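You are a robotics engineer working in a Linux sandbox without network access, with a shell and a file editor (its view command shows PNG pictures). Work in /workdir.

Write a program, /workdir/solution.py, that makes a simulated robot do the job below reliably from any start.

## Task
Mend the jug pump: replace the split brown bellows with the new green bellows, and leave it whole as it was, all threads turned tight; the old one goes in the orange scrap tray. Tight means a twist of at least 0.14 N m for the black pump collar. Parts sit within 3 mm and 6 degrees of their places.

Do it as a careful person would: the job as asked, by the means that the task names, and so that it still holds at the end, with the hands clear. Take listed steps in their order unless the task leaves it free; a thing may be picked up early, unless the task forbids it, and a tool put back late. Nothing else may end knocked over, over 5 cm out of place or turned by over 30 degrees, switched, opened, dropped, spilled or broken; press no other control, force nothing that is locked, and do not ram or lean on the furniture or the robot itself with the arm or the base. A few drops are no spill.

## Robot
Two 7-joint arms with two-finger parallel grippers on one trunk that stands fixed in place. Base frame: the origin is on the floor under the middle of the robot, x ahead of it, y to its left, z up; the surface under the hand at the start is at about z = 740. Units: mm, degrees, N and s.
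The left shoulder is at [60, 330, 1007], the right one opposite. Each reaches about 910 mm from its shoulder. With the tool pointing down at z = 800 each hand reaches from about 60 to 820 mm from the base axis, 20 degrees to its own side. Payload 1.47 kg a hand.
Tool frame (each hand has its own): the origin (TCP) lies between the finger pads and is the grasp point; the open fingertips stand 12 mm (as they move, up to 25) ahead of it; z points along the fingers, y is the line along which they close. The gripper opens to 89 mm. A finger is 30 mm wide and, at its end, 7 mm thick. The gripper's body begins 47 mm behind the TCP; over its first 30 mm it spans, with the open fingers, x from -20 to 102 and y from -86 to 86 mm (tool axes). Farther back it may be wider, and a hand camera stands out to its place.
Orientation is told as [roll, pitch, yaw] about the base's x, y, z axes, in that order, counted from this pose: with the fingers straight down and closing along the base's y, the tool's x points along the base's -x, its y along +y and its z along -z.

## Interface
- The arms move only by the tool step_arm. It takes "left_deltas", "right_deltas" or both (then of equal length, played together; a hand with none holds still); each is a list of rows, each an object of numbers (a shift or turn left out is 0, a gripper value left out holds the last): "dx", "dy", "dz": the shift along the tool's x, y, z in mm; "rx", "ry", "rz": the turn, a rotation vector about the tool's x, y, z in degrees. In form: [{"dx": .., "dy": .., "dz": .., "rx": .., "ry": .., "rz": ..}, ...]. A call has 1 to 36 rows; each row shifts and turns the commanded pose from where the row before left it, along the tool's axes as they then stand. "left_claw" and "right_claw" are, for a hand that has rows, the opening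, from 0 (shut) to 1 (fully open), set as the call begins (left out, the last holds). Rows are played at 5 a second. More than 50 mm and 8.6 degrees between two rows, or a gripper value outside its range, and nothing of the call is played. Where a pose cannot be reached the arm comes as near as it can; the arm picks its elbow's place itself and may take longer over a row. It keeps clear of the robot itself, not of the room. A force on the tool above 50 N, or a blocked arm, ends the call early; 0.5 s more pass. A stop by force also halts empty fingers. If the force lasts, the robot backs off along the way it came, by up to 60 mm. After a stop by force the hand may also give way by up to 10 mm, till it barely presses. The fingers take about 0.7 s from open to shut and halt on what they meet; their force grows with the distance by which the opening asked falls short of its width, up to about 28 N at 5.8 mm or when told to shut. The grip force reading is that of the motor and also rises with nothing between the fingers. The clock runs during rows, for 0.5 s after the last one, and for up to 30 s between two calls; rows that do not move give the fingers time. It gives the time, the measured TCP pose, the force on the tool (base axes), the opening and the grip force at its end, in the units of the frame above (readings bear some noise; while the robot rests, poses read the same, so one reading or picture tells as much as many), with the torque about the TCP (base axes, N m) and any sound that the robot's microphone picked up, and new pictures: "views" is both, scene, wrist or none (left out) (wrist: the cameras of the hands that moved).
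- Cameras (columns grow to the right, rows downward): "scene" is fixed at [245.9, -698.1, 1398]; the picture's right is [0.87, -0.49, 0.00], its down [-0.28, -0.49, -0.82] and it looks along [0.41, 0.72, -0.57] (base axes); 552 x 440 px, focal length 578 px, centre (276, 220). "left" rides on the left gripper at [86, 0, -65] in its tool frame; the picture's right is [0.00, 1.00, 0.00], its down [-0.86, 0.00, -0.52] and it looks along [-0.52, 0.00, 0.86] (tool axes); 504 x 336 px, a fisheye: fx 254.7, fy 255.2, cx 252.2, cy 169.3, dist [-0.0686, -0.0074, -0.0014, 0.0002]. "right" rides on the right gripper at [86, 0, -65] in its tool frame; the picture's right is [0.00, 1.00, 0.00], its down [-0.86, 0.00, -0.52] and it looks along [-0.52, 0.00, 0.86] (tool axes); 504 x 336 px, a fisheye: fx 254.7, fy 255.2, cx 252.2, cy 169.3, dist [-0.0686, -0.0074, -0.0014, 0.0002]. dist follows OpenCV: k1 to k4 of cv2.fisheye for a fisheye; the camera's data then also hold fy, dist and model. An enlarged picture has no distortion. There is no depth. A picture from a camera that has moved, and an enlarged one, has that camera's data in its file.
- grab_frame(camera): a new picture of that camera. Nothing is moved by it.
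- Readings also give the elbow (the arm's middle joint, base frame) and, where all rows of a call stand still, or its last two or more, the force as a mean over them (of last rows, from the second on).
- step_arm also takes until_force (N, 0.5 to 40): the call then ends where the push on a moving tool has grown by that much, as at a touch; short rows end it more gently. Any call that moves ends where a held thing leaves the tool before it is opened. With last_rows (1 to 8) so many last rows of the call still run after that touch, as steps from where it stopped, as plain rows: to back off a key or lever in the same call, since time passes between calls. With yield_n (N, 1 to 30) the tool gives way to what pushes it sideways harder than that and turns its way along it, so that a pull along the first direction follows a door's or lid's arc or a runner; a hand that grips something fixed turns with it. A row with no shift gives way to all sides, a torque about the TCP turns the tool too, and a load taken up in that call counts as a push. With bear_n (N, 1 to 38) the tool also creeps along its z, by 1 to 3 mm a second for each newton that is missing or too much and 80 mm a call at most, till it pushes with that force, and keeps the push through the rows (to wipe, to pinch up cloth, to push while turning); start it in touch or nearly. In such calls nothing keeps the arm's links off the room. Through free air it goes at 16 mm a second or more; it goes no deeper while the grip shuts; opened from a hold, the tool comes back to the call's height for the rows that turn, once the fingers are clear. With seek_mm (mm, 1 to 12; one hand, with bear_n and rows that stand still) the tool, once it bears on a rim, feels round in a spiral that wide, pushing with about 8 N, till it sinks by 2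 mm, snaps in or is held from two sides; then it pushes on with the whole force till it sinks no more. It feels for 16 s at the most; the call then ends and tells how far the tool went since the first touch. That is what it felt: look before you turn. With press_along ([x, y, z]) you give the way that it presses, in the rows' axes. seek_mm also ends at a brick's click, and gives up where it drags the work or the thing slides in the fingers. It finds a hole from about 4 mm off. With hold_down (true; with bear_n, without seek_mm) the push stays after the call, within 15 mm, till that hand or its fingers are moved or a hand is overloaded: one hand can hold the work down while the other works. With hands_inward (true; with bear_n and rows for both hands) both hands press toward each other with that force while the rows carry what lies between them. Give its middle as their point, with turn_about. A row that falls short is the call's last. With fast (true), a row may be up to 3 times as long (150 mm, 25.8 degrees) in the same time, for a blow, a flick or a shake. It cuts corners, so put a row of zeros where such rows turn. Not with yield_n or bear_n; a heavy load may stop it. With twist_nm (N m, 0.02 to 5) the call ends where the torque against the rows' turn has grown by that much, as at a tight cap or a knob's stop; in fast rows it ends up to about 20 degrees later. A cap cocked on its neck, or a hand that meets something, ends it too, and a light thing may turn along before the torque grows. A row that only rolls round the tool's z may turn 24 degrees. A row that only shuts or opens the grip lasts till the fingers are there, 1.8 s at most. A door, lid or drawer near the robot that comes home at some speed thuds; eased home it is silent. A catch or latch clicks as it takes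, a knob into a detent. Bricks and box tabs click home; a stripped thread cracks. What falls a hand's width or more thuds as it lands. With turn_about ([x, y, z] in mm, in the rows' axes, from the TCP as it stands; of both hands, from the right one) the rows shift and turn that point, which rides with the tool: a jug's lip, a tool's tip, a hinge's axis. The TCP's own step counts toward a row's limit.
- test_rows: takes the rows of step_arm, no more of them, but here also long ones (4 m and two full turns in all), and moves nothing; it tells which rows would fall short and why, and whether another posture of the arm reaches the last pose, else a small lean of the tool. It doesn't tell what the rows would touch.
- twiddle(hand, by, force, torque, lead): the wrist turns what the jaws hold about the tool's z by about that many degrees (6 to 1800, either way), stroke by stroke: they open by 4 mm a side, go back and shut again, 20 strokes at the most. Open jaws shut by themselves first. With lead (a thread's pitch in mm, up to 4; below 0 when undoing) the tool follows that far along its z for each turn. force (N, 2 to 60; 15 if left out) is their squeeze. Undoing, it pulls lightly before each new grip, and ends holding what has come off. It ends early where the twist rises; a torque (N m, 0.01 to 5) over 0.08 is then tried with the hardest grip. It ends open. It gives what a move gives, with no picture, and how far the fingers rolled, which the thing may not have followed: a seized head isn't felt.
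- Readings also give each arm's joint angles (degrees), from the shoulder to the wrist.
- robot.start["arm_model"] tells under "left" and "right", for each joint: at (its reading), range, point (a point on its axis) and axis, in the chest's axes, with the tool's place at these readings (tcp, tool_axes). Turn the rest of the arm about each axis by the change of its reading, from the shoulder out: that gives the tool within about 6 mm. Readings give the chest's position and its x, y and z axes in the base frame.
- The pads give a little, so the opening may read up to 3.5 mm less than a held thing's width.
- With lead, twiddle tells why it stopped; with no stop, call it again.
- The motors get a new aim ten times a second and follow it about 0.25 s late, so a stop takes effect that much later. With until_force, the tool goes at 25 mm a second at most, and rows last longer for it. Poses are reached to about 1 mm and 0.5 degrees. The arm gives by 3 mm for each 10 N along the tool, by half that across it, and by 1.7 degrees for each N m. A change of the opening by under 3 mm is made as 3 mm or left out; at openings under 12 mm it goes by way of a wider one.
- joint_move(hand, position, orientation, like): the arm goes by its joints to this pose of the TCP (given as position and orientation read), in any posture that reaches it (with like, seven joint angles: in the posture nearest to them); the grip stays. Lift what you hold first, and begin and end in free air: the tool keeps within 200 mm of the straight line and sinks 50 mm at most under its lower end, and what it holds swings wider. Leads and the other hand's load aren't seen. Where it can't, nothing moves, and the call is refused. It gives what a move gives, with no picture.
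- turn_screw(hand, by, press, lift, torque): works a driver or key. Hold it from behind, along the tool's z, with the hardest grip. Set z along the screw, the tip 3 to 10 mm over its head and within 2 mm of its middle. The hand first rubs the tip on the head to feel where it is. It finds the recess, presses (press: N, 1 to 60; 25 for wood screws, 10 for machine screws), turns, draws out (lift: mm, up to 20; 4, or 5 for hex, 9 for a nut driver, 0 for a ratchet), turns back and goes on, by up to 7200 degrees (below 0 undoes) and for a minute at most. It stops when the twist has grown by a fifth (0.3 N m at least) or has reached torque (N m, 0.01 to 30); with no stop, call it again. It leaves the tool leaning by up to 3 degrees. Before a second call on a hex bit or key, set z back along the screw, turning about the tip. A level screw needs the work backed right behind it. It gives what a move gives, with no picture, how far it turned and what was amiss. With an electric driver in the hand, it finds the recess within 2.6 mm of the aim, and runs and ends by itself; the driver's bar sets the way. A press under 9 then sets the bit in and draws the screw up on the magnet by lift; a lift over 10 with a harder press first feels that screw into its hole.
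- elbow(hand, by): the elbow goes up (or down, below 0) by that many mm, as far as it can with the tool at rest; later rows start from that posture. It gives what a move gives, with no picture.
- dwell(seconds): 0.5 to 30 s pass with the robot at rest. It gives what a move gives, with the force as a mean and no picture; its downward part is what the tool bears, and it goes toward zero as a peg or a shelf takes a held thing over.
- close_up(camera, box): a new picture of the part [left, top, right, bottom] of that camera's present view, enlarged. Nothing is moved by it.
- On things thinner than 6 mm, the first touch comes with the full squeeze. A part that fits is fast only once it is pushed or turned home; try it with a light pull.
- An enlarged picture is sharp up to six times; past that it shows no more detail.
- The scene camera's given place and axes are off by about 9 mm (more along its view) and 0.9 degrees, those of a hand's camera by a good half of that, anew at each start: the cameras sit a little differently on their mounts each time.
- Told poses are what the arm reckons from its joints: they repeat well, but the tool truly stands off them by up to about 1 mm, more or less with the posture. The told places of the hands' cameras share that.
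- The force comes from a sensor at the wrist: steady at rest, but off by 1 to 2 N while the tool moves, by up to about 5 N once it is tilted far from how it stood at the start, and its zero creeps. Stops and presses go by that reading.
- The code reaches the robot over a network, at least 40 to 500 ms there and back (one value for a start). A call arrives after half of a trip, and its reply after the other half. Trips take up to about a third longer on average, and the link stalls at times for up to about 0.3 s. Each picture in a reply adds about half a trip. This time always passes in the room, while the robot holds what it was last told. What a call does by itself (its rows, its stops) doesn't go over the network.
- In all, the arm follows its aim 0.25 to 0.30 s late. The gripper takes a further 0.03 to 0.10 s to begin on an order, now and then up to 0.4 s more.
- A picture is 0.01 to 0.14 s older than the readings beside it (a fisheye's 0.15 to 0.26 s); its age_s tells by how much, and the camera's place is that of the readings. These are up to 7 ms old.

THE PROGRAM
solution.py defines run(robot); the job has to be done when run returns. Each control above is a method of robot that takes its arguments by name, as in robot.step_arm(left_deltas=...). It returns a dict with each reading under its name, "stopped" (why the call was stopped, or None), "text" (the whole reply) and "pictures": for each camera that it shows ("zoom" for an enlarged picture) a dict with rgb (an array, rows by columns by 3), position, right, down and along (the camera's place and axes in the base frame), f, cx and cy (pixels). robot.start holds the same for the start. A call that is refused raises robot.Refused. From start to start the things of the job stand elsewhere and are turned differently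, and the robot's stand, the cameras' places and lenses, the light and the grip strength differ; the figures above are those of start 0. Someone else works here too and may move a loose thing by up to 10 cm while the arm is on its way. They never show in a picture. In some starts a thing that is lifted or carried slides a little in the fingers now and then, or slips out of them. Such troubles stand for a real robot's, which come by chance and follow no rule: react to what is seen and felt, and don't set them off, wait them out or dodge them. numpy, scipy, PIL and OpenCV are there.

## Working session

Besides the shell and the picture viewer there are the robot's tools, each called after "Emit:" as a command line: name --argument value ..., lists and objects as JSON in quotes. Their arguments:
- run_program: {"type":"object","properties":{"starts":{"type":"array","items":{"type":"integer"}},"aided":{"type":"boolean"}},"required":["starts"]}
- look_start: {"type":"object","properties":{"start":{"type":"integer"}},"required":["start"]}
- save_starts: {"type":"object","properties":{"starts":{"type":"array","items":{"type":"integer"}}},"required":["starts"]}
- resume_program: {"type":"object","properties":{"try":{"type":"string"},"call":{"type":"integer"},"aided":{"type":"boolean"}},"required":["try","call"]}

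Start 0 reads:
time: 0.0
left_position: [383.3, 79.2, 1076.8]
left_orientation: [0.0, 0.0, 0.0]
left_wrist_force: [-0.1, -0.1, 0.0]
left_torque: [0.02, -0.02, 0.0]
left_grip_width: 88.7
left_grip_force: 0.1
left_joint angles: [35.9, -13.5, 1.7, 113.1, 0.4, 80.3, -142.5]
left_elbow: [45.0, 338.9, 1304.2]
right_position: [411.7, -212.0, 1096.8]
right_orientation: [0.0, -0.2, 0.1]
right_wrist_force: [0.0, 0.0, 0.1]
right_torque: [0.0, 0.0, 0.0]
right_grip_width: 88.7
right_grip_force: 0.0
right_joint angles: [79.3, -32.7, -44.1, 115.2, -22.2, 89.4, -139.8]
right_elbow: [73.1, -461.1, 1274.1]
chest position: [0.1, 0.0, 1007.0]
chest axes: [[1.0, 0.0004, 0.0], [-0.0004, 1.0, 0.0], [0.0, 0.0, 1.0]]
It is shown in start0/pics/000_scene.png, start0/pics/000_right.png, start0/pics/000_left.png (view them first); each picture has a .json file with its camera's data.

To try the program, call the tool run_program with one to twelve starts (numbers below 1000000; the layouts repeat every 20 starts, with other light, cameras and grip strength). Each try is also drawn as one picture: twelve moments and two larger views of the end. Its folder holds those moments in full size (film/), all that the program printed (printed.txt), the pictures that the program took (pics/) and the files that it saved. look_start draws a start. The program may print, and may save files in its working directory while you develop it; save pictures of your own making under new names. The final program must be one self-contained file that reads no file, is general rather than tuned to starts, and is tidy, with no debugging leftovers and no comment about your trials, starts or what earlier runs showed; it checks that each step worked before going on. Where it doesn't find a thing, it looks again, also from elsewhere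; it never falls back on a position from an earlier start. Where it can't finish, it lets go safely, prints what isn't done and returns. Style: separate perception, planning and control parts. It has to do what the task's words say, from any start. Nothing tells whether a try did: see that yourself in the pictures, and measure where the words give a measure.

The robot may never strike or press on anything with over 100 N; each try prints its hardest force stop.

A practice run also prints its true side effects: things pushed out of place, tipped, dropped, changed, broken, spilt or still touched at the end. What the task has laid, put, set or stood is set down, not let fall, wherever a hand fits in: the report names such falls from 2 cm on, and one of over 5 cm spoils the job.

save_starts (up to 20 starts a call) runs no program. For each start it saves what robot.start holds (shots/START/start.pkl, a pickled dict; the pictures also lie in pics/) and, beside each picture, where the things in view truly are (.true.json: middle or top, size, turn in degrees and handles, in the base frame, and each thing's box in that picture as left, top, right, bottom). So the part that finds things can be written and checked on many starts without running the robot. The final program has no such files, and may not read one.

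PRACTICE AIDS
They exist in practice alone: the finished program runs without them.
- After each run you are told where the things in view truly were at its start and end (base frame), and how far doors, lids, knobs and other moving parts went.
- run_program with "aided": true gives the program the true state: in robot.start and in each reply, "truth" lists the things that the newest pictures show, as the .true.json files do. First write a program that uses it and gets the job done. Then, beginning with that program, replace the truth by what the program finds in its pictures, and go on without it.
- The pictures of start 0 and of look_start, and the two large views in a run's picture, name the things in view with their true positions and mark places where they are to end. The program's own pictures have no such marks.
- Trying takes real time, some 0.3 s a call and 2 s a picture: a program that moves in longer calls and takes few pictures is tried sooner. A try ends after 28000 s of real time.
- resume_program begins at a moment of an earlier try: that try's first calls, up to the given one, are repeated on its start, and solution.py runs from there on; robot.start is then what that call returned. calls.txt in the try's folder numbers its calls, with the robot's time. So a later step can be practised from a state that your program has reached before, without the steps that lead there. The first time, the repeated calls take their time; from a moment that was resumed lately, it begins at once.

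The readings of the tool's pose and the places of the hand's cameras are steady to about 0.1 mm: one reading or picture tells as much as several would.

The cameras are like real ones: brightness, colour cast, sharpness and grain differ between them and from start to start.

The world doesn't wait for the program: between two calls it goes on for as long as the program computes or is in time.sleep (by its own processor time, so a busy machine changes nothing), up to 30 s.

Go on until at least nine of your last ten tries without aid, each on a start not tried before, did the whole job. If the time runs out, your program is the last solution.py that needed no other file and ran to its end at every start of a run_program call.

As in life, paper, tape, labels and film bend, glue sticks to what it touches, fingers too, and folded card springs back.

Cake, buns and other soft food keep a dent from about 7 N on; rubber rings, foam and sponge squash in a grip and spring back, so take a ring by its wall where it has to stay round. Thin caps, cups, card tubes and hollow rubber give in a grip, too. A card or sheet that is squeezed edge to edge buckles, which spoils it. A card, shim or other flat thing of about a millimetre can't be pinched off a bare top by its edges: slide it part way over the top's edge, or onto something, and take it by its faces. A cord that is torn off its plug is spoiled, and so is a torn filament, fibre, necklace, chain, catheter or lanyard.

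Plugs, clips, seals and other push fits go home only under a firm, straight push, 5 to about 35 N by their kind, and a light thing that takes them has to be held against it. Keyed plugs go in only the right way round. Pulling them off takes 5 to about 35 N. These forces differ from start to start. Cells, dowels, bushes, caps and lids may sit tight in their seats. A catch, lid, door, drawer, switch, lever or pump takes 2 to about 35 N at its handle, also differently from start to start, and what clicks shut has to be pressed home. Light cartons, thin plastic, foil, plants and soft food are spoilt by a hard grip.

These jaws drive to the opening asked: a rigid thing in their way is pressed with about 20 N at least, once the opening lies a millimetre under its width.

```bash
cd /workdir; ls -laR . | head -50; cat start0/pics/*.json; nproc; python3 -c "import cv2, numpy, scipy; print(cv2.__version__, numpy.__version__, scipy.__version__)"; pip list 2>/dev/null
```

```text
.:
total 16
drwxr-xr-x  4 agent agent 4096 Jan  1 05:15 .
drwxr-xr-x 22 root  root  4096 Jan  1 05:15 ..
drwxr-xr-x  2 agent agent 4096 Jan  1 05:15 pics
drwxr-xr-x  3 agent agent 4096 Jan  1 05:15 start0

./pics:
total 8
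drwxr-xr-x 2 agent agent 4096 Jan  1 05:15 .
drwxr-xr-x 4 agent agent 4096 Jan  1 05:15 ..

./start0:
total 12
drwxr-xr-x 3 agent agent 4096 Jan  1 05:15 .
drwxr-xr-x 4 agent agent 4096 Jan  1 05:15 ..
drwxr-xr-x 2 agent agent 4096 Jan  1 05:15 pics

./start0/pics:
total 836
drwxr-xr-x 2 agent agent   4096 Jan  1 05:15 .
drwxr-xr-x 3 agent agent   4096 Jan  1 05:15 ..
-rw-r--r-- 1 agent agent    271 Jan  1  1970 000_left.json
-rw-r--r-- 1 agent agent 231702 Jan  1  1970 000_left.png
-rw-r--r-- 1 agent agent    272 Jan  1  1970 000_right.json
-rw-r--r-- 1 agent agent 225736 Jan  1  1970 000_right.png
-rw-r--r-- 1 agent agent    193 Jan  1  1970 000_scene.json
-rw-r--r-- 1 agent agent 371173 Jan  1  1970 000_scene.png
{"position": [297.1, 79.5, 1141.1], "right": [0.0017, 1.0, -0.0001], "down": [0.8555, -0.0014, 0.5179], "along": [0.5179, -0.001, -0.8555], "f": 254.7, "cx": 252.2, "cy": 169.3, "fy": 255.2, "dist": [-0.0686, -0.0074, -0.0014, 0.0002], "model": "fisheye", "age_s": 0.177}{"position": [324.9, -211.8, 1160.9], "right": [0.0002, 1.0, 0.0012], "down": [0.8539, -0.0009, 0.5205], "along": [0.5205, 0.0009, -0.8539], "f": 254.7, "cx": 252.2, "cy": 169.3, "fy": 255.2, "dist": [-0.0686, -0.0074, -0.0014, 0.0002], "model": "fisheye", "age_s": 0.169}{"position": [245.9, -698.1, 1398.0], "right": [0.8712, -0.4909, 0.0], "down": [-0.2775, -0.4924, -0.825], "along": [0.405, 0.7187, -0.5652], "f": 577.7, "cx": 276.0, "cy": 220.0, "age_s": 0.1}2
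4.12.0 2.3.5 1.16.1
```

View /workdir/start0/pics/000_scene.png

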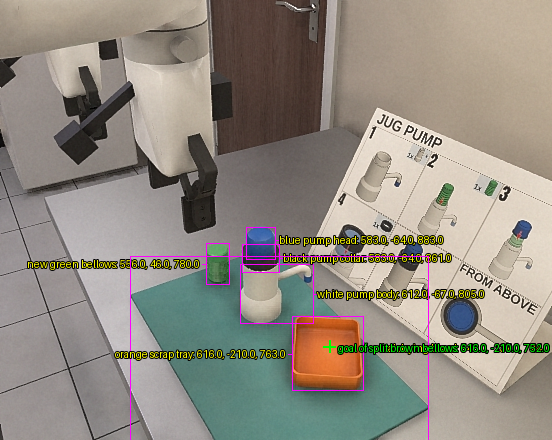

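View /workdir/start0/pics/000_right.png

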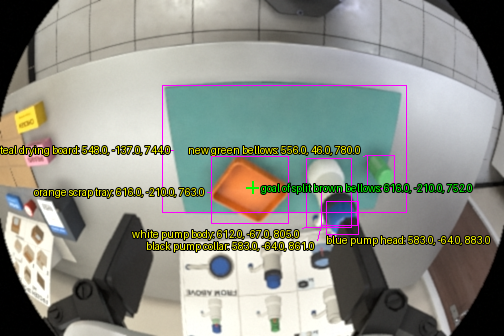

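View /workdir/start0/pics/000_left.png

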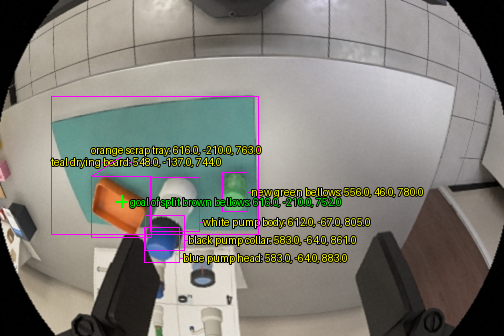

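Emit:
save_starts --starts '[0,1,2,3,4,5,6,7,8,9,10,11,12,13,14,15,16,17,18,19]'

```text
shots/0: start.pkl, pics/000_scene.true.json, pics/000_right.true.json, pics/000_left.true.json
shots/1: start.pkl, pics/000_scene.true.json, pics/000_right.true.json, pics/000_left.true.json
shots/2: start.pkl, pics/000_scene.true.json, pics/000_right.true.json, pics/000_left.true.json
shots/3: start.pkl, pics/000_scene.true.json, pics/000_right.true.json, pics/000_left.true.json
shots/4: start.pkl, pics/000_scene.true.json, pics/000_right.true.json, pics/000_left.true.json
shots/5: start.pkl, pics/000_scene.true.json, pics/000_right.true.json, pics/000_left.true.json
shots/6: start.pkl, pics/000_scene.true.json, pics/000_right.true.json, pics/000_left.true.json
shots/7: start.pkl, pics/000_scene.true.json, pics/000_right.true.json, pics/000_left.true.json
shots/8: start.pkl, pics/000_scene.true.json, pics/000_right.true.json, pics/000_left.true.json
shots/9: start.pkl, pics/000_scene.true.json, pics/000_right.true.json, pics/000_left.true.json
shots/10: start.pkl, pics/000_scene.true.json, pics/000_right.true.json, pics/000_left.true.json
shots/11: start.pkl, pics/000_scene.true.json, pics/000_right.true.json, pics/000_left.true.json
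shots/12: start.pkl, pics/000_scene.true.json, pics/000_right.true.json, pics/000_left.true.json
shots/13: start.pkl, pics/000_scene.true.json, pics/000_right.true.json, pics/000_left.true.json
shots/14: start.pkl, pics/000_scene.true.json, pics/000_right.true.json, pics/000_left.true.json
shots/15: start.pkl, pics/000_scene.true.json, pics/000_right.true.json, pics/000_left.true.json
shots/16: start.pkl, pics/000_scene.true.json, pics/000_right.true.json, pics/000_left.true.json
shots/17: start.pkl, pics/000_scene.true.json, pics/000_right.true.json, pics/000_left.true.json
shots/18: start.pkl, pics/000_scene.true.json, pics/000_right.true.json, pics/000_left.true.json
shots/19: start.pkl, pics/000_scene.true.json, pics/000_right.true.json, pics/000_left.true.json
```

```bash
cd /workdir; ls -R shots | head -40; cat shots/0/pics/*.true.json; python3 -c "
import pickle
d=pickle.load(open('shots/0/start.pkl','rb'))
for k,v in d.items():
    if k!='pictures': print(k, v)
for k,v in d['pictures'].items(): print(k,{a:(b if a!='rgb' else b.shape) for a,b in v.items()})
"
```

```text
shots:
0
1
10
11
12
13
14
15
16
17
18
19
2
3
4
5
6
7
8
9

shots/0:
pics
start.pkl

shots/0/pics:
000_left.json
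000_left.png
000_left.true.json
000_right.json
000_right.png
000_right.true.json
000_scene.json
000_scene.png
000_scene.true.json

shots/1:
pics
start.pkl
{"time_s": 0.0, "things": [{"name": "white pump body", "centre": [612.0, -67.0, 805.0], "size": [68.0, 126.0, 115.0], "yaw": -97.0, "tilt": 0, "foot_top_z": [748.0, 863.0], "box": [150, 177, 199, 231]}, {"name": "new green bellows", "centre": [556.0, 46.0, 780.0], "size": [38.0, 38.0, 64.0], "yaw": -101.0, "tilt": 0, "foot_top_z": [748.0, 812.0], "box": [222, 172, 247, 211]}, {"name": "blue pump head", "centre": [583.0, -64.0, 883.0], "size": [49.0, 49.0, 40.0], "yaw": -97.0, "tilt": 0, "foot_top_z": [863.0, 903.0], "box": [144, 227, 179, 262]}, {"name": "black pump collar", "centre": [583.0, -64.0, 861.0], "size": [58.0, 58.0, 20.0], "yaw": -97.0, "tilt": 0, "foot_top_z": [851.0, 871.0], "box": [145, 215, 184, 250]}, {"name": "orange scrap tray", "top": [616.0, -210.0, 752.0], "size": [90.0, 110.0], "yaw": -34.0}, {"name": "teal drying board", "centre": [548.0, -137.0, 744.0], "size": [440.0, 280.0, 8.0], "yaw": -89.0, "tilt": 0, "foot_top_z": [740.0, 748.0], "box": [51, 96, 258, 234]}, {"name": "orange scrap tray", "centre": [616.0, -210.0, 763.0], "size": [100.0, 120.0, 30.0], "yaw": -34.0, "tilt": 0, "foot_top_z": [748.0, 778.0], "box": [91, 176, 151, 237]}]}{"time_s": 0.0, "things": [{"name": "white pump body", "centre": [612.0, -67.0, 805.0], "size": [68.0, 126.0, 115.0], "yaw": -97.0, "tilt": 0, "foot_top_z": [748.0, 863.0], "box": [306, 158, 351, 227]}, {"name": "new green bellows", "centre": [556.0, 46.0, 780.0], "size": [38.0, 38.0, 64.0], "yaw": -101.0, "tilt": 0, "foot_top_z": [748.0, 812.0], "box": [367, 155, 394, 188]}, {"name": "blue pump head", "centre": [583.0, -64.0, 883.0], "size": [49.0, 49.0, 40.0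], "yaw": -97.0, "tilt": 0, "foot_top_z": [863.0, 903.0], "box": [326, 201, 358, 234]}, {"name": "black pump collar", "centre": [583.0, -64.0, 861.0], "size": [58.0, 58.0, 20.0], "yaw": -97.0, "tilt": 0, "foot_top_z": [851.0, 871.0], "box": [321, 191, 357, 225]}, {"name": "orange scrap tray", "top": [616.0, -210.0, 752.0], "size": [90.0, 110.0], "yaw": -34.0}, {"name": "teal drying board", "centre": [548.0, -137.0, 744.0], "size": [440.0, 280.0, 8.0], "yaw": -89.0, "tilt": 0, "foot_top_z": [740.0, 748.0], "box": [162, 85, 406, 212]}, {"name": "orange scrap tray", "centre": [616.0, -210.0, 763.0], "size": [100.0, 120.0, 30.0], "yaw": -34.0, "tilt": 0, "foot_top_z": [748.0, 778.0], "box": [211, 156, 288, 223]}]}{"time_s": 0.0, "things": [{"name": "white pump body", "centre": [612.0, -67.0, 805.0], "size": [68.0, 126.0, 115.0], "yaw": -97.0, "tilt": 0, "foot_top_z": [748.0, 863.0], "box": [240, 264, 313, 323]}, {"name": "new green bellows", "centre": [556.0, 46.0, 780.0], "size": [38.0, 38.0, 64.0], "yaw": -101.0, "tilt": 0, "foot_top_z": [748.0, 812.0], "box": [206, 243, 229, 284]}, {"name": "blue pump head", "centre": [583.0, -64.0, 883.0], "size": [49.0, 49.0, 40.0], "yaw": -97.0, "tilt": 0, "foot_top_z": [863.0, 903.0], "box": [246, 227, 275, 259]}, {"name": "black pump collar", "centre": [583.0, -64.0, 861.0], "size": [58.0, 58.0, 20.0], "yaw": -97.0, "tilt": 0, "foot_top_z": [851.0, 871.0], "box": [242, 244, 279, 272]}, {"name": "orange scrap tray", "top": [616.0, -210.0, 752.0], "size": [90.0, 110.0], "yaw": -34.0}, {"name": "teal drying board", "centre": [548.0, -137.0, 744.0], "size": [440.0, 280.0, 8.0], "yaw": -89.0, "tilt": 0, "foot_top_z": [740.0, 748.0], "box": [130, 256, 428, 440]}, {"name": "orange scrap tray", "centre": [616.0, -210.0, 763.0], "size": [100.0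, 120.0, 30.0], "yaw": -34.0, "tilt": 0, "foot_top_z": [748.0, 778.0], "box": [292, 316, 363, 390]}]}stopped None
text time: 0.0
left_position: [383.3, 79.2, 1076.8]
left_orientation: [0.0, 0.0, 0.0]
left_wrist_force: [-0.1, -0.1, 0.0]
left_torque: [0.02, -0.02, 0.0]
left_grip_width: 88.7
left_grip_force: 0.1
left_joint angles: [35.9, -13.5, 1.7, 113.1, 0.4, 80.3, -142.5]
left_elbow: [45.0, 338.9, 1304.2]
right_position: [411.7, -212.0, 1096.8]
right_orientation: [0.0, -0.2, 0.1]
right_wrist_force: [0.0, 0.0, 0.1]
right_torque: [0.0, 0.0, 0.0]
right_grip_width: 88.7
right_grip_force: 0.0
right_joint angles: [79.3, -32.7, -44.1, 115.2, -22.2, 89.4, -139.8]
right_elbow: [73.1, -461.1, 1274.1]
chest position: [0.1, 0.0, 1007.0]
chest axes: [[1.0, 0.0004, 0.0], [-0.0004, 1.0, 0.0], [0.0, 0.0, 1.0]]
time 0.0
left_position [383.3, 79.2, 1076.8]
left_orientation [0.0, 0.0, 0.0]
left_wrist_force [-0.1, -0.1, 0.0]
left_torque [0.02, -0.02, 0.0]
left_grip_width 88.7
left_grip_force 0.1
left_joint angles [35.9, -13.5, 1.7, 113.1, 0.4, 80.3, -142.5]
left_elbow [45.0, 338.9, 1304.2]
right_position [411.7, -212.0, 1096.8]
right_orientation [0.0, -0.2, 0.1]
right_wrist_force [0.0, 0.0, 0.1]
right_torque [0.0, 0.0, 0.0]
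right_grip_width 88.7
right_grip_force 0.0
right_joint angles [79.3, -32.7, -44.1, 115.2, -22.2, 89.4, -139.8]
right_elbow [73.1, -461.1, 1274.1]
chest position [0.1, 0.0, 1007.0]
chest axes [[1.0, 0.0004, 0.0], [-0.0004, 1.0, 0.0], [0.0, 0.0, 1.0]]
arm_model {'left': {'at': [35.85, -13.55, 1.7, 113.13, 0.42, 80.35, -142.55], 'range': [[-175.0, 175.0], [-116.0, 118.0], [-175.0, 175.0], [-3.0, 181.0], [-175.0, 175.0], [-95.0, 178.0], [-175.0, 175.0]], 'point': [[60.0, 330.0, 0.0], [60.0, 330.0, 0.0], [4.4, 370.2, 284.9], [44.8, 339.0, 297.1], [322.9, 125.4, 316.5], [322.9, 125.4, 316.5], [383.3, 79.2, 219.6]], 'axis': [[0.0, 0.0, -1.0], [0.5857, 0.8105, 0.0], [0.1898, -0.1372, -0.9722], [0.6089, 0.7932, 0.007], [-0.7829, 0.5995, 0.1666], [0.6079, 0.794, -0.0002], [-0.0007, 0.0008, 1.0]], 'slides': [False, False, False, False, False, False, False], 'tcp': [383.4, 79.0, 69.8], 'tool_axes': [[-1.0, -0.0002, -0.0007], [-0.0002, 1.0, -0.0008], [0.0007, -0.0008, -1.0]]}, 'right': {'at': [79.29, -32.69, -44.09, 115.23, -22.18, 89.38, -139.81], 'range': [[-175.0, 175.0], [-116.0, 118.0], [-175.0, 175.0], [-3.0, 181.0], [-175.0, 175.0], [-95.0, 178.0], [-175.0, 175.0]], 'point': [[60.0, -330.0, 0.0], [60.0, -330.0, 0.0], [30.6, -485.5, 246.6], [72.4, -461.1, 267.0], [352.9, -261.5, 336.1], [352.9, -261.5, 336.1], [411.2, -212.3, 239.3]], 'axis': [[0.0, 0.0, 1.0], [-0.9826, 0.1858, 0.0], [-0.1003, -0.5307, 0.8416], [-0.5969, 0.7088, 0.3758], [0.7628, 0.6466, -0.0078], [-0.6466, 0.7628, -0.0019], [0.0036, 0.0005, -1.0]], 'slides': [False, False, False, False, False, False, False], 'tcp': [411.8, -212.2, 89.5], 'tool_axes': [[-1.0, -0.0017, -0.0036], [-0.0017, 1.0, 0.0005], [0.0036, 0.0005, -1.0]]}}
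scene {'position': array([ 245.9, -698.1, 1398. ]), 'right': array([ 0.8712, -0.4909,  0.    ]), 'down': array([-0.2775, -0.4924, -0.825 ]), 'along': array([ 0.405 ,  0.7187, -0.5652]), 'f': 577.7, 'cx': 276.0, 'cy': 220.0, 'age_s': 0.1, 'rgb': (440, 552, 3)}
right {'position': array([ 324.9, -211.8, 1160.9]), 'right': array([2.0e-04, 1.0e+00, 1.2e-03]), 'down': array([ 0.8539, -0.0009,  0.5205]), 'along': array([ 0.5205,  0.0009, -0.8539]), 'f': 254.7, 'cx': 252.2, 'cy': 169.3, 'fy': 255.2, 'dist': array([-0.0686, -0.0074, -0.0014,  0.0002]), 'model': 'fisheye', 'age_s': 0.169, 'rgb': (336, 504, 3)}
left {'position': array([ 297.1,   79.5, 1141.1]), 'right': array([ 1.7e-03,  1.0e+00, -1.0e-04]), 'down': array([ 0.8555, -0.0014,  0.5179]), 'along': array([ 0.5179, -0.001 , -0.8555]), 'f': 254.7, 'cx': 252.2, 'cy': 169.3, 'fy': 255.2, 'dist': array([-0.0686, -0.0074, -0.0014,  0.0002]), 'model': 'fisheye', 'age_s': 0.177, 'rgb': (336, 504, 3)}
```

```bash
cd /workdir; python3 -c "
import pickle,json
import numpy as np, cv2
for s in range(20):
    d=pickle.load(open(f'shots/{s}/start.pkl','rb'))
    T={}
    for c in ['scene','left','right']:
        for t in json.load(open(f'shots/{s}/pics/000_{c}.true.json'))['things']:
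            if 'centre' in t: T[t['name']]=t
    print(s, d['left_position'], d['right_position'], d['pictures']['scene']['position'], d['chest position'])
    for k,t in T.items(): print('    ',k,t['centre'],t['size'],t['yaw'],t['foot_top_z'])
for c in ['scene','left','right']:
    ims=[pickle.load(open(f'shots/{s}/start.pkl','rb'))['pictures'][c]['rgb'] for s in range(20)]
    M=np.vstack([np.hstack(ims[i*4:i*4+4]) for i in range(5)])
    cv2.imwrite(f'pics/m_{c}.png',M[...,::-1])
"
```

```text
0 [383.3, 79.2, 1076.8] [411.7, -212.0, 1096.8] [ 245.9 -698.1 1398. ] [0.1, 0.0, 1007.0]
     white pump body [612.0, -67.0, 805.0] [68.0, 126.0, 115.0] -97.0 [748.0, 863.0]
     new green bellows [556.0, 46.0, 780.0] [38.0, 38.0, 64.0] -101.0 [748.0, 812.0]
     blue pump head [583.0, -64.0, 883.0] [49.0, 49.0, 40.0] -97.0 [863.0, 903.0]
     black pump collar [583.0, -64.0, 861.0] [58.0, 58.0, 20.0] -97.0 [851.0, 871.0]
     teal drying board [548.0, -137.0, 744.0] [440.0, 280.0, 8.0] -89.0 [740.0, 748.0]
     orange scrap tray [616.0, -210.0, 763.0] [100.0, 120.0, 30.0] -34.0 [748.0, 778.0]
1 [387.4, 253.3, 1121.3] [431.8, -165.5, 1070.6] [ 227.3  100.1 1742. ] [-0.0, -0.1, 1007.0]
     white pump body [394.0, 43.0, 805.0] [68.0, 126.0, 115.0] -101.0 [748.0, 863.0]
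     new green bellows [533.0, 187.0, 780.0] [38.0, 38.0, 64.0] 48.0 [748.0, 812.0]
     blue pump head [366.0, 48.0, 883.0] [49.0, 49.0, 40.0] -101.0 [863.0, 903.0]
     black pump collar [366.0, 48.0, 861.0] [58.0, 58.0, 20.0] -101.0 [851.0, 871.0]
     orange scrap tray [488.0, -106.0, 763.0] [100.0, 120.0, 30.0] -87.0 [748.0, 778.0]
     teal drying board [449.0, 42.0, 744.0] [440.0, 280.0, 8.0] -87.0 [740.0, 748.0]
     jug pump leaflet [717.0, -34.0, 873.0] [420.0, 193.0, 265.0] -90.0 [740.0, 1005.0]
2 [430.7, 169.4, 1065.1] [456.3, -197.6, 1054.0] [ 219.2 -785.7 1089.5] [0.1, 0.0, 1007.0]
     white pump body [438.0, -17.0, 805.0] [68.0, 126.0, 115.0] -88.0 [748.0, 863.0]
     new green bellows [475.0, 137.0, 780.0] [38.0, 38.0, 64.0] -8.0 [748.0, 812.0]
     blue pump head [409.0, -18.0, 883.0] [49.0, 49.0, 40.0] -88.0 [863.0, 903.0]
     black pump collar [409.0, -18.0, 861.0] [58.0, 58.0, 20.0] -88.0 [851.0, 871.0]
     orange scrap tray [420.0, -214.0, 763.0] [100.0, 120.0, 30.0] -93.0 [748.0, 778.0]
     teal drying board [399.0, -63.0, 744.0] [440.0, 280.0, 8.0] -93.0 [740.0, 748.0]
     jug pump leaflet [713.0, -55.0, 873.0] [420.0, 193.0, 265.0] -81.0 [740.0, 1005.0]
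3 [378.8, 99.0, 1130.9] [347.1, -180.6, 1113.1] [ 225.3  625.1 1384.8] [0.3, 0.0, 1006.9]
     white pump body [428.0, -24.0, 805.0] [68.0, 126.0, 115.0] -56.0 [748.0, 863.0]
     new green bellows [444.0, 115.0, 780.0] [38.0, 38.0, 64.0] -38.0 [748.0, 812.0]
     blue pump head [404.0, -41.0, 883.0] [49.0, 49.0, 40.0] -56.0 [863.0, 903.0]
     black pump collar [404.0, -41.0, 861.0] [58.0, 58.0, 20.0] -56.0 [851.0, 871.0]
     orange scrap tray [494.0, -165.0, 763.0] [100.0, 120.0, 30.0] -95.0 [748.0, 778.0]
     teal drying board [476.0, -13.0, 744.0] [440.0, 280.0, 8.0] -95.0 [740.0, 748.0]
4 [324.9, 218.6, 1134.0] [381.5, -87.8, 1076.4] [ 144.7  968.9 1560.1] [-0.0, 0.0, 1007.0]
     white pump body [497.0, 51.0, 805.0] [68.0, 126.0, 115.0] -125.0 [748.0, 863.0]
     new green bellows [518.0, 280.0, 759.0] [38.0, 38.0, 64.0] 3.0 [736.0, 781.0]
     blue pump head [473.0, 68.0, 883.0] [49.0, 49.0, 40.0] -125.0 [863.0, 903.0]
     black pump collar [473.0, 68.0, 861.0] [58.0, 58.0, 20.0] -125.0 [851.0, 871.0]
     orange scrap tray [535.0, -130.0, 763.0] [100.0, 120.0, 30.0] -86.0 [748.0, 778.0]
     teal drying board [496.0, 18.0, 744.0] [440.0, 280.0, 8.0] -86.0 [740.0, 748.0]
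5 [373.7, 118.7, 1080.3] [391.0, -246.9, 1083.3] [  52.2 -397.7 1577.3] [0.0, -0.2, 1007.1]
     white pump body [381.0, -38.0, 805.0] [68.0, 126.0, 115.0] -111.0 [748.0, 863.0]
     new green bellows [488.0, 41.0, 780.0] [38.0, 38.0, 64.0] -13.0 [748.0, 812.0]
     blue pump head [354.0, -28.0, 883.0] [49.0, 49.0, 40.0] -111.0 [863.0, 903.0]
     black pump collar [354.0, -28.0, 861.0] [58.0, 58.0, 20.0] -111.0 [851.0, 871.0]
     orange scrap tray [432.0, -240.0, 763.0] [100.0, 120.0, 30.0] -84.0 [748.0, 778.0]
     teal drying board [387.0, -94.0, 744.0] [440.0, 280.0, 8.0] -84.0 [740.0, 748.0]
     jug pump leaflet [697.0, -123.0, 873.0] [420.0, 193.0, 265.0] -100.0 [740.0, 1005.0]
6 [347.4, 180.6, 1134.9] [365.6, -140.5, 1079.2] [ 266.3 -624.  1443.6] [0.0, -0.0, 1007.1]
     white pump body [409.0, 63.0, 805.0] [68.0, 126.0, 115.0] -65.0 [748.0, 863.0]
     new green bellows [520.0, -21.0, 780.0] [38.0, 38.0, 64.0] 64.0 [748.0, 812.0]
     blue pump head [382.0, 50.0, 883.0] [49.0, 49.0, 40.0] -65.0 [863.0, 903.0]
     black pump collar [382.0, 50.0, 861.0] [58.0, 58.0, 20.0] -65.0 [851.0, 871.0]
     orange scrap tray [486.0, -142.0, 763.0] [100.0, 120.0, 30.0] -91.0 [748.0, 778.0]
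     teal drying board [458.0, 8.0, 744.0] [440.0, 280.0, 8.0] -91.0 [740.0, 748.0]
7 [350.0, 176.6, 1140.9] [360.9, -151.9, 1096.7] [ 125.3   95.5 1713.1] [-0.0, -0.0, 1007.0]
     white pump body [382.0, 35.0, 805.0] [68.0, 126.0, 115.0] -62.0 [748.0, 863.0]
     new green bellows [421.0, 198.0, 780.0] [38.0, 38.0, 64.0] 164.0 [748.0, 812.0]
     blue pump head [357.0, 21.0, 883.0] [49.0, 49.0, 40.0] -62.0 [863.0, 903.0]
     black pump collar [357.0, 21.0, 861.0] [58.0, 58.0, 20.0] -62.0 [851.0, 871.0]
     orange scrap tray [480.0, -107.0, 763.0] [100.0, 120.0, 30.0] -87.0 [748.0, 778.0]
     teal drying board [441.0, 41.0, 744.0] [440.0, 280.0, 8.0] -87.0 [740.0, 748.0]
8 [385.6, 67.2, 1071.9] [403.5, -283.2, 1113.2] [ 134.3  823.4 1646.3] [0.1, 0.1, 1007.0]
     white pump body [445.0, -63.0, 805.0] [68.0, 126.0, 115.0] -59.0 [748.0, 863.0]
     new green bellows [440.0, 104.0, 780.0] [38.0, 38.0, 64.0] 147.0 [748.0, 812.0]
     blue pump head [420.0, -78.0, 883.0] [49.0, 49.0, 40.0] -59.0 [863.0, 903.0]
     black pump collar [420.0, -78.0, 861.0] [58.0, 58.0, 20.0] -59.0 [851.0, 871.0]
     teal drying board [436.0, -77.0, 744.0] [440.0, 280.0, 8.0] -86.0 [740.0, 748.0]
     orange scrap tray [477.0, -225.0, 763.0] [100.0, 120.0, 30.0] -86.0 [748.0, 778.0]
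     jug pump leaflet [748.0, 23.0, 873.0] [420.0, 193.0, 265.0] -90.0 [740.0, 1005.0]
9 [462.1, 18.1, 1084.7] [359.0, -291.7, 1145.3] [  62.1  644.8 1140.8] [0.1, 0.0, 1006.9]
     white pump body [360.0, -143.0, 805.0] [68.0, 126.0, 115.0] -76.0 [748.0, 863.0]
     new green bellows [421.0, 43.0, 780.0] [38.0, 38.0, 64.0] 52.0 [748.0, 812.0]
     blue pump head [332.0, -150.0, 883.0] [49.0, 49.0, 40.0] -76.0 [863.0, 903.0]
     black pump collar [332.0, -150.0, 861.0] [58.0, 58.0, 20.0] -76.0 [851.0, 871.0]
     jug pump leaflet [706.0, -37.0, 873.0] [420.0, 193.0, 265.0] -96.0 [740.0, 1005.0]
     teal drying board [408.0, -136.0, 744.0] [440.0, 280.0, 8.0] -88.0 [740.0, 748.0]
     orange scrap tray [443.0, -285.0, 763.0] [100.0, 120.0, 30.0] -88.0 [748.0, 778.0]
10 [330.7, 210.9, 1140.1] [377.6, -104.7, 1086.2] [ 264.2 -443.9 1592.9] [-0.0, 0.1, 1007.0]
     white pump body [572.0, 60.0, 805.0] [68.0, 126.0, 115.0] -88.0 [748.0, 863.0]
     new green bellows [585.0, 159.0, 780.0] [38.0, 38.0, 64.0] -77.0 [748.0, 812.0]
     blue pump head [542.0, 59.0, 883.0] [49.0, 49.0, 40.0] -88.0 [863.0, 903.0]
     black pump collar [542.0, 59.0, 861.0] [58.0, 58.0, 20.0] -88.0 [851.0, 871.0]
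     orange scrap tray [508.0, -74.0, 763.0] [100.0, 120.0, 30.0] -84.0 [748.0, 778.0]
     teal drying board [498.0, -5.0, 744.0] [440.0, 280.0, 8.0] -90.0 [740.0, 748.0]
11 [364.8, 284.9, 1136.3] [388.6, -48.4, 1130.5] [ 231.3  124.9 1716.6] [-0.0, -0.1, 1007.0]
     white pump body [438.0, 107.0, 805.0] [68.0, 126.0, 115.0] -50.0 [748.0, 863.0]
     new green bellows [535.0, 294.0, 780.0] [38.0, 38.0, 64.0] -133.0 [748.0, 812.0]
     blue pump head [415.0, 88.0, 883.0] [49.0, 49.0, 40.0] -50.0 [863.0, 903.0]
     black pump collar [415.0, 88.0, 861.0] [58.0, 58.0, 20.0] -50.0 [851.0, 871.0]
     orange scrap tray [468.0, -43.0, 763.0] [100.0, 120.0, 30.0] -87.0 [748.0, 778.0]
     teal drying board [429.0, 105.0, 744.0] [440.0, 280.0, 8.0] -87.0 [740.0, 748.0]
     jug pump leaflet [718.0, 8.0, 873.0] [420.0, 193.0, 265.0] -95.0 [740.0, 1005.0]
12 [372.4, 327.7, 1150.2] [391.2, -16.5, 1158.7] [  52.9  928.  1707.8] [0.0, 0.0, 1007.0]
     white pump body [396.0, 178.0, 805.0] [68.0, 126.0, 115.0] -38.0 [748.0, 863.0]
     new green bellows [561.0, 148.0, 780.0] [38.0, 38.0, 64.0] 83.0 [748.0, 812.0]
     blue pump head [378.0, 155.0, 883.0] [49.0, 49.0, 40.0] -38.0 [863.0, 903.0]
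     black pump collar [378.0, 155.0, 861.0] [58.0, 58.0, 20.0] -38.0 [851.0, 871.0]
     orange scrap tray [479.0, -8.0, 763.0] [100.0, 120.0, 30.0] -91.0 [748.0, 778.0]
     teal drying board [452.0, 143.0, 744.0] [440.0, 280.0, 8.0] -91.0 [740.0, 748.0]
13 [328.7, 213.1, 1129.3] [382.3, -84.7, 1159.7] [ 275.  -661.5 1339. ] [-0.1, -0.1, 1007.1]
     white pump body [459.0, 152.0, 805.0] [68.0, 126.0, 115.0] -86.0 [748.0, 863.0]
     new green bellows [474.0, -53.0, 780.0] [38.0, 38.0, 64.0] 73.0 [748.0, 812.0]
     blue pump head [430.0, 150.0, 883.0] [49.0, 49.0, 40.0] -86.0 [863.0, 903.0]
     black pump collar [430.0, 150.0, 861.0] [58.0, 58.0, 20.0] -86.0 [851.0, 871.0]
     teal drying board [505.0, -11.0, 744.0] [440.0, 280.0, 8.0] -90.0 [740.0, 748.0]
14 [391.7, 354.8, 1152.6] [461.0, -32.0, 1133.8] [-107.8  532.2 1435.4] [-0.0, 0.1, 1007.1]
     white pump body [436.0, 130.0, 805.0] [68.0, 126.0, 115.0] -78.0 [748.0, 863.0]
     new green bellows [471.0, 292.0, 780.0] [38.0, 38.0, 64.0] -75.0 [748.0, 812.0]
     blue pump head [408.0, 124.0, 883.0] [49.0, 49.0, 40.0] -78.0 [863.0, 903.0]
     black pump collar [408.0, 124.0, 861.0] [58.0, 58.0, 20.0] -78.0 [851.0, 871.0]
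     orange scrap tray [461.0, -45.0, 763.0] [100.0, 120.0, 30.0] -93.0 [748.0, 778.0]
     teal drying board [438.0, 106.0, 744.0] [440.0, 280.0, 8.0] -93.0 [740.0, 748.0]
     jug pump leaflet [773.0, -3.0, 873.0] [420.0, 193.0, 265.0] -73.0 [740.0, 1005.0]
15 [337.5, 198.6, 1148.8] [377.5, -105.3, 1102.9] [ -89.6 -312.3 1489.6] [0.1, 0.0, 1007.0]
     white pump body [332.0, 77.0, 805.0] [68.0, 126.0, 115.0] -59.0 [748.0, 863.0]
     new green bellows [386.0, 254.0, 780.0] [38.0, 38.0, 64.0] 11.0 [748.0, 812.0]
     blue pump head [307.0, 62.0, 883.0] [49.0, 49.0, 40.0] -59.0 [863.0, 903.0]
     black pump collar [307.0, 62.0, 861.0] [58.0, 58.0, 20.0] -59.0 [851.0, 871.0]
     orange scrap tray [389.0, -107.0, 763.0] [100.0, 120.0, 30.0] -92.0 [748.0, 778.0]
     teal drying board [364.0, 44.0, 744.0] [440.0, 280.0, 8.0] -92.0 [740.0, 748.0]
     jug pump leaflet [678.0, -50.0, 873.0] [420.0, 193.0, 265.0] -106.0 [740.0, 1005.0]
16 [349.0, 177.2, 1114.8] [375.3, -112.6, 1112.5] [ 225.2 -663.7 1367. ] [-0.1, 0.1, 1007.1]
     white pump body [369.0, 29.0, 805.0] [68.0, 126.0, 115.0] -69.0 [748.0, 863.0]
     new green bellows [327.0, 124.0, 780.0] [38.0, 38.0, 64.0] -69.0 [748.0, 812.0]
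     blue pump head [341.0, 19.0, 883.0] [49.0, 49.0, 40.0] -69.0 [863.0, 903.0]
     black pump collar [341.0, 19.0, 861.0] [58.0, 58.0, 20.0] -69.0 [851.0, 871.0]
     orange scrap tray [422.0, -139.0, 763.0] [100.0, 120.0, 30.0] -86.0 [748.0, 778.0]
     teal drying board [383.0, 8.0, 744.0] [440.0, 280.0, 8.0] -86.0 [740.0, 748.0]
17 [482.3, 406.0, 1079.7] [386.2, -63.5, 1149.5] [ -16.2  606.6 1526.5] [-0.0, -0.0, 1007.0]
     white pump body [406.0, 104.0, 805.0] [68.0, 126.0, 115.0] -99.0 [748.0, 863.0]
     new green bellows [521.0, 149.0, 780.0] [38.0, 38.0, 64.0] 177.0 [748.0, 812.0]
     blue pump head [378.0, 108.0, 883.0] [49.0, 49.0, 40.0] -99.0 [863.0, 903.0]
     black pump collar [378.0, 108.0, 861.0] [58.0, 58.0, 20.0] -99.0 [851.0, 871.0]
     orange scrap tray [488.0, -34.0, 763.0] [100.0, 120.0, 30.0] -90.0 [748.0, 778.0]
     teal drying board [457.0, 116.0, 744.0] [440.0, 280.0, 8.0] -90.0 [740.0, 748.0]
18 [317.2, 43.8, 1160.2] [420.3, -276.4, 1067.3] [ 188.7 -814.3 1257.8] [0.1, 0.3, 1007.2]
     white pump body [381.0, -104.0, 805.0] [68.0, 126.0, 115.0] -43.0 [748.0, 863.0]
     new green bellows [477.0, 119.0, 780.0] [38.0, 38.0, 64.0] -33.0 [748.0, 812.0]
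     blue pump head [361.0, -126.0, 883.0] [49.0, 49.0, 40.0] -43.0 [863.0, 903.0]
     black pump collar [361.0, -126.0, 861.0] [58.0, 58.0, 20.0] -43.0 [851.0, 871.0]
     orange scrap tray [428.0, -244.0, 763.0] [100.0, 120.0, 30.0] -86.0 [748.0, 778.0]
     teal drying board [388.0, -96.0, 744.0] [440.0, 280.0, 8.0] -86.0 [740.0, 748.0]
     jug pump leaflet [706.0, -137.0, 873.0] [420.0, 193.0, 265.0] -83.0 [740.0, 1005.0]
19 [462.9, 17.7, 1079.9] [406.1, -475.4, 1084.6] [ 263.5  515.5 1401.2] [-0.2, 0.1, 1007.0]
     white pump body [440.0, -138.0, 805.0] [68.0, 126.0, 115.0] -27.0 [748.0, 863.0]
     new green bellows [598.0, -159.0, 780.0] [38.0, 38.0, 64.0] 99.0 [748.0, 812.0]
     blue pump head [427.0, -163.0, 883.0] [49.0, 49.0, 40.0] -27.0 [863.0, 903.0]
     black pump collar [427.0, -163.0, 861.0] [58.0, 58.0, 20.0] -27.0 [851.0, 871.0]
     teal drying board [478.0, -147.0, 744.0] [440.0, 280.0, 8.0] -86.0 [740.0, 748.0]
     orange scrap tray [519.0, -294.0, 763.0] [100.0, 120.0, 30.0] -86.0 [748.0, 778.0]
     jug pump leaflet [803.0, -62.0, 873.0] [420.0, 193.0, 265.0] -93.0 [740.0, 1005.0]
```

View /workdir/pics/m_scene.png

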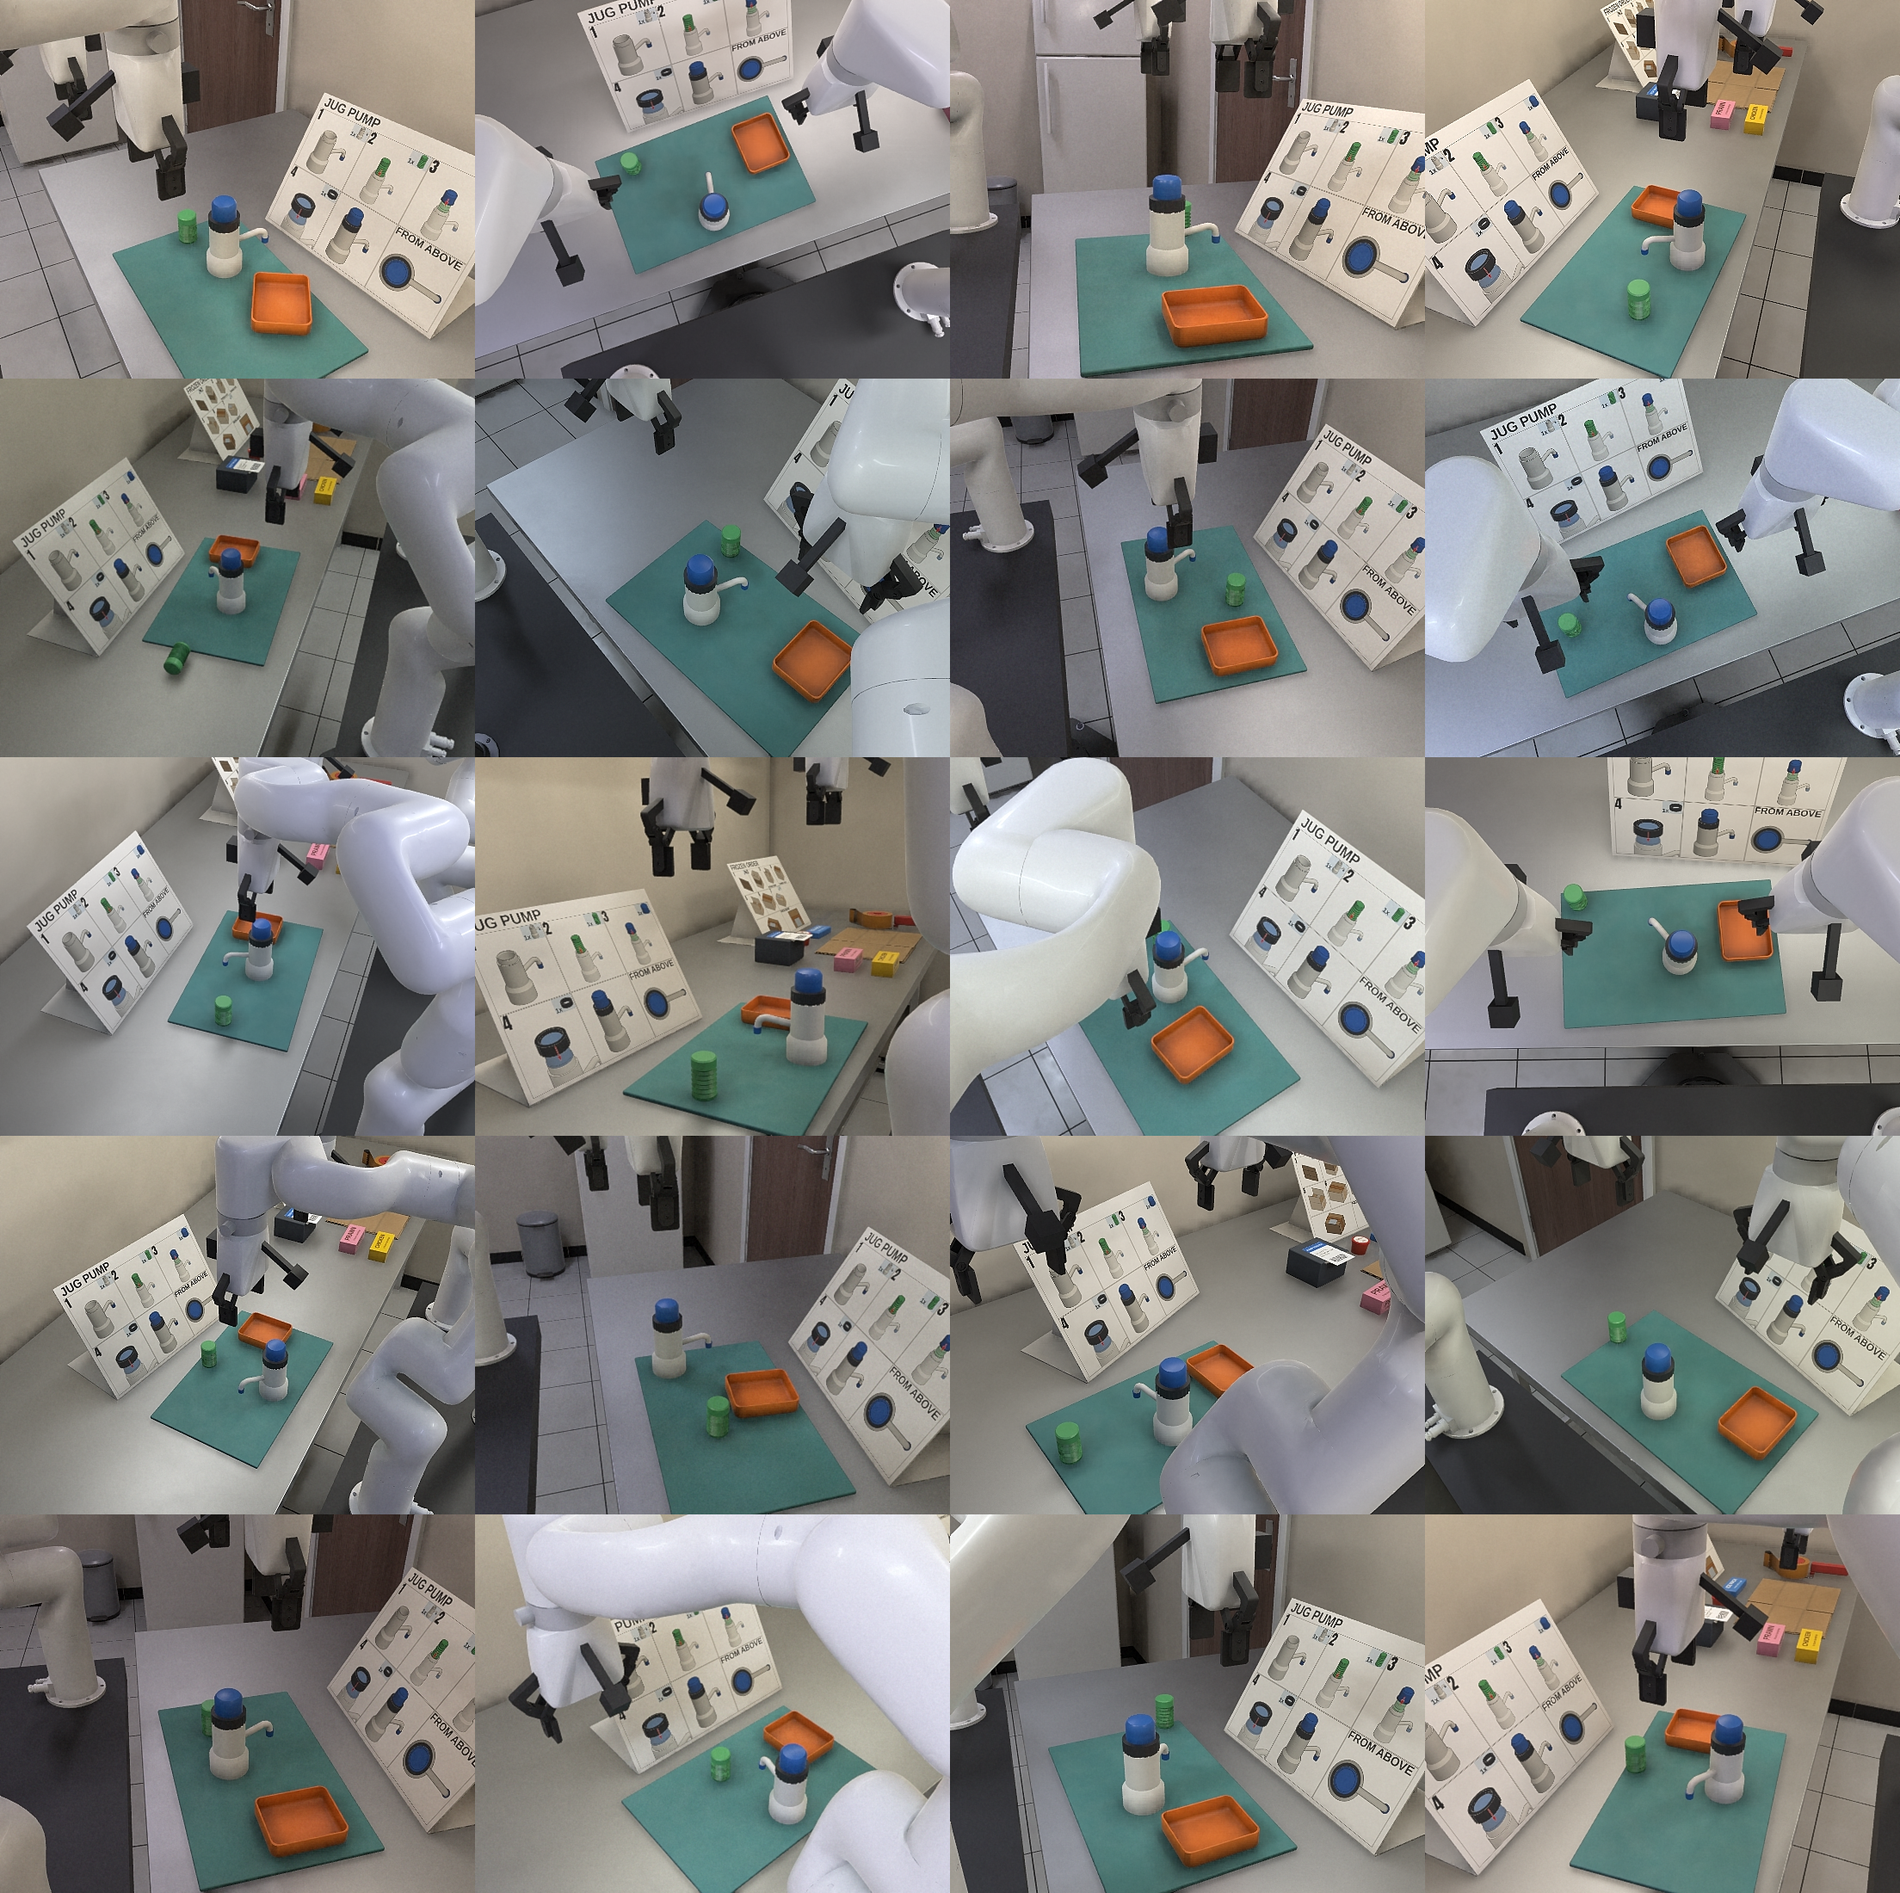

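```bash
cd /workdir; cat > solution.py <<'E'
import numpy as np, cv2
def run(robot):
    def z(cam,box,name):
        r=robot.close_up(camera=cam,box=box)
        p=r['pictures']['zoom']
        print(name,{k:(v if k!='rgb' else v.shape) for k,v in p.items()})
        cv2.imwrite(name+'.png',p['rgb'][...,::-1])
        return r
    r=z('scene',[290,110,552,390],'leaf')
    print(r['text'])
    z('scene',[340,110,440,210],'leaf1')
    z('scene',[420,120,520,220],'leaf2')
    z('scene',[300,200,400,300],'leaf4')
    z('scene',[370,220,470,320],'leaf5')
    z('scene',[440,250,552,360],'leaf6')
    z('scene',[200,195,340,335],'pump')
E
```

```text
(no output)
```

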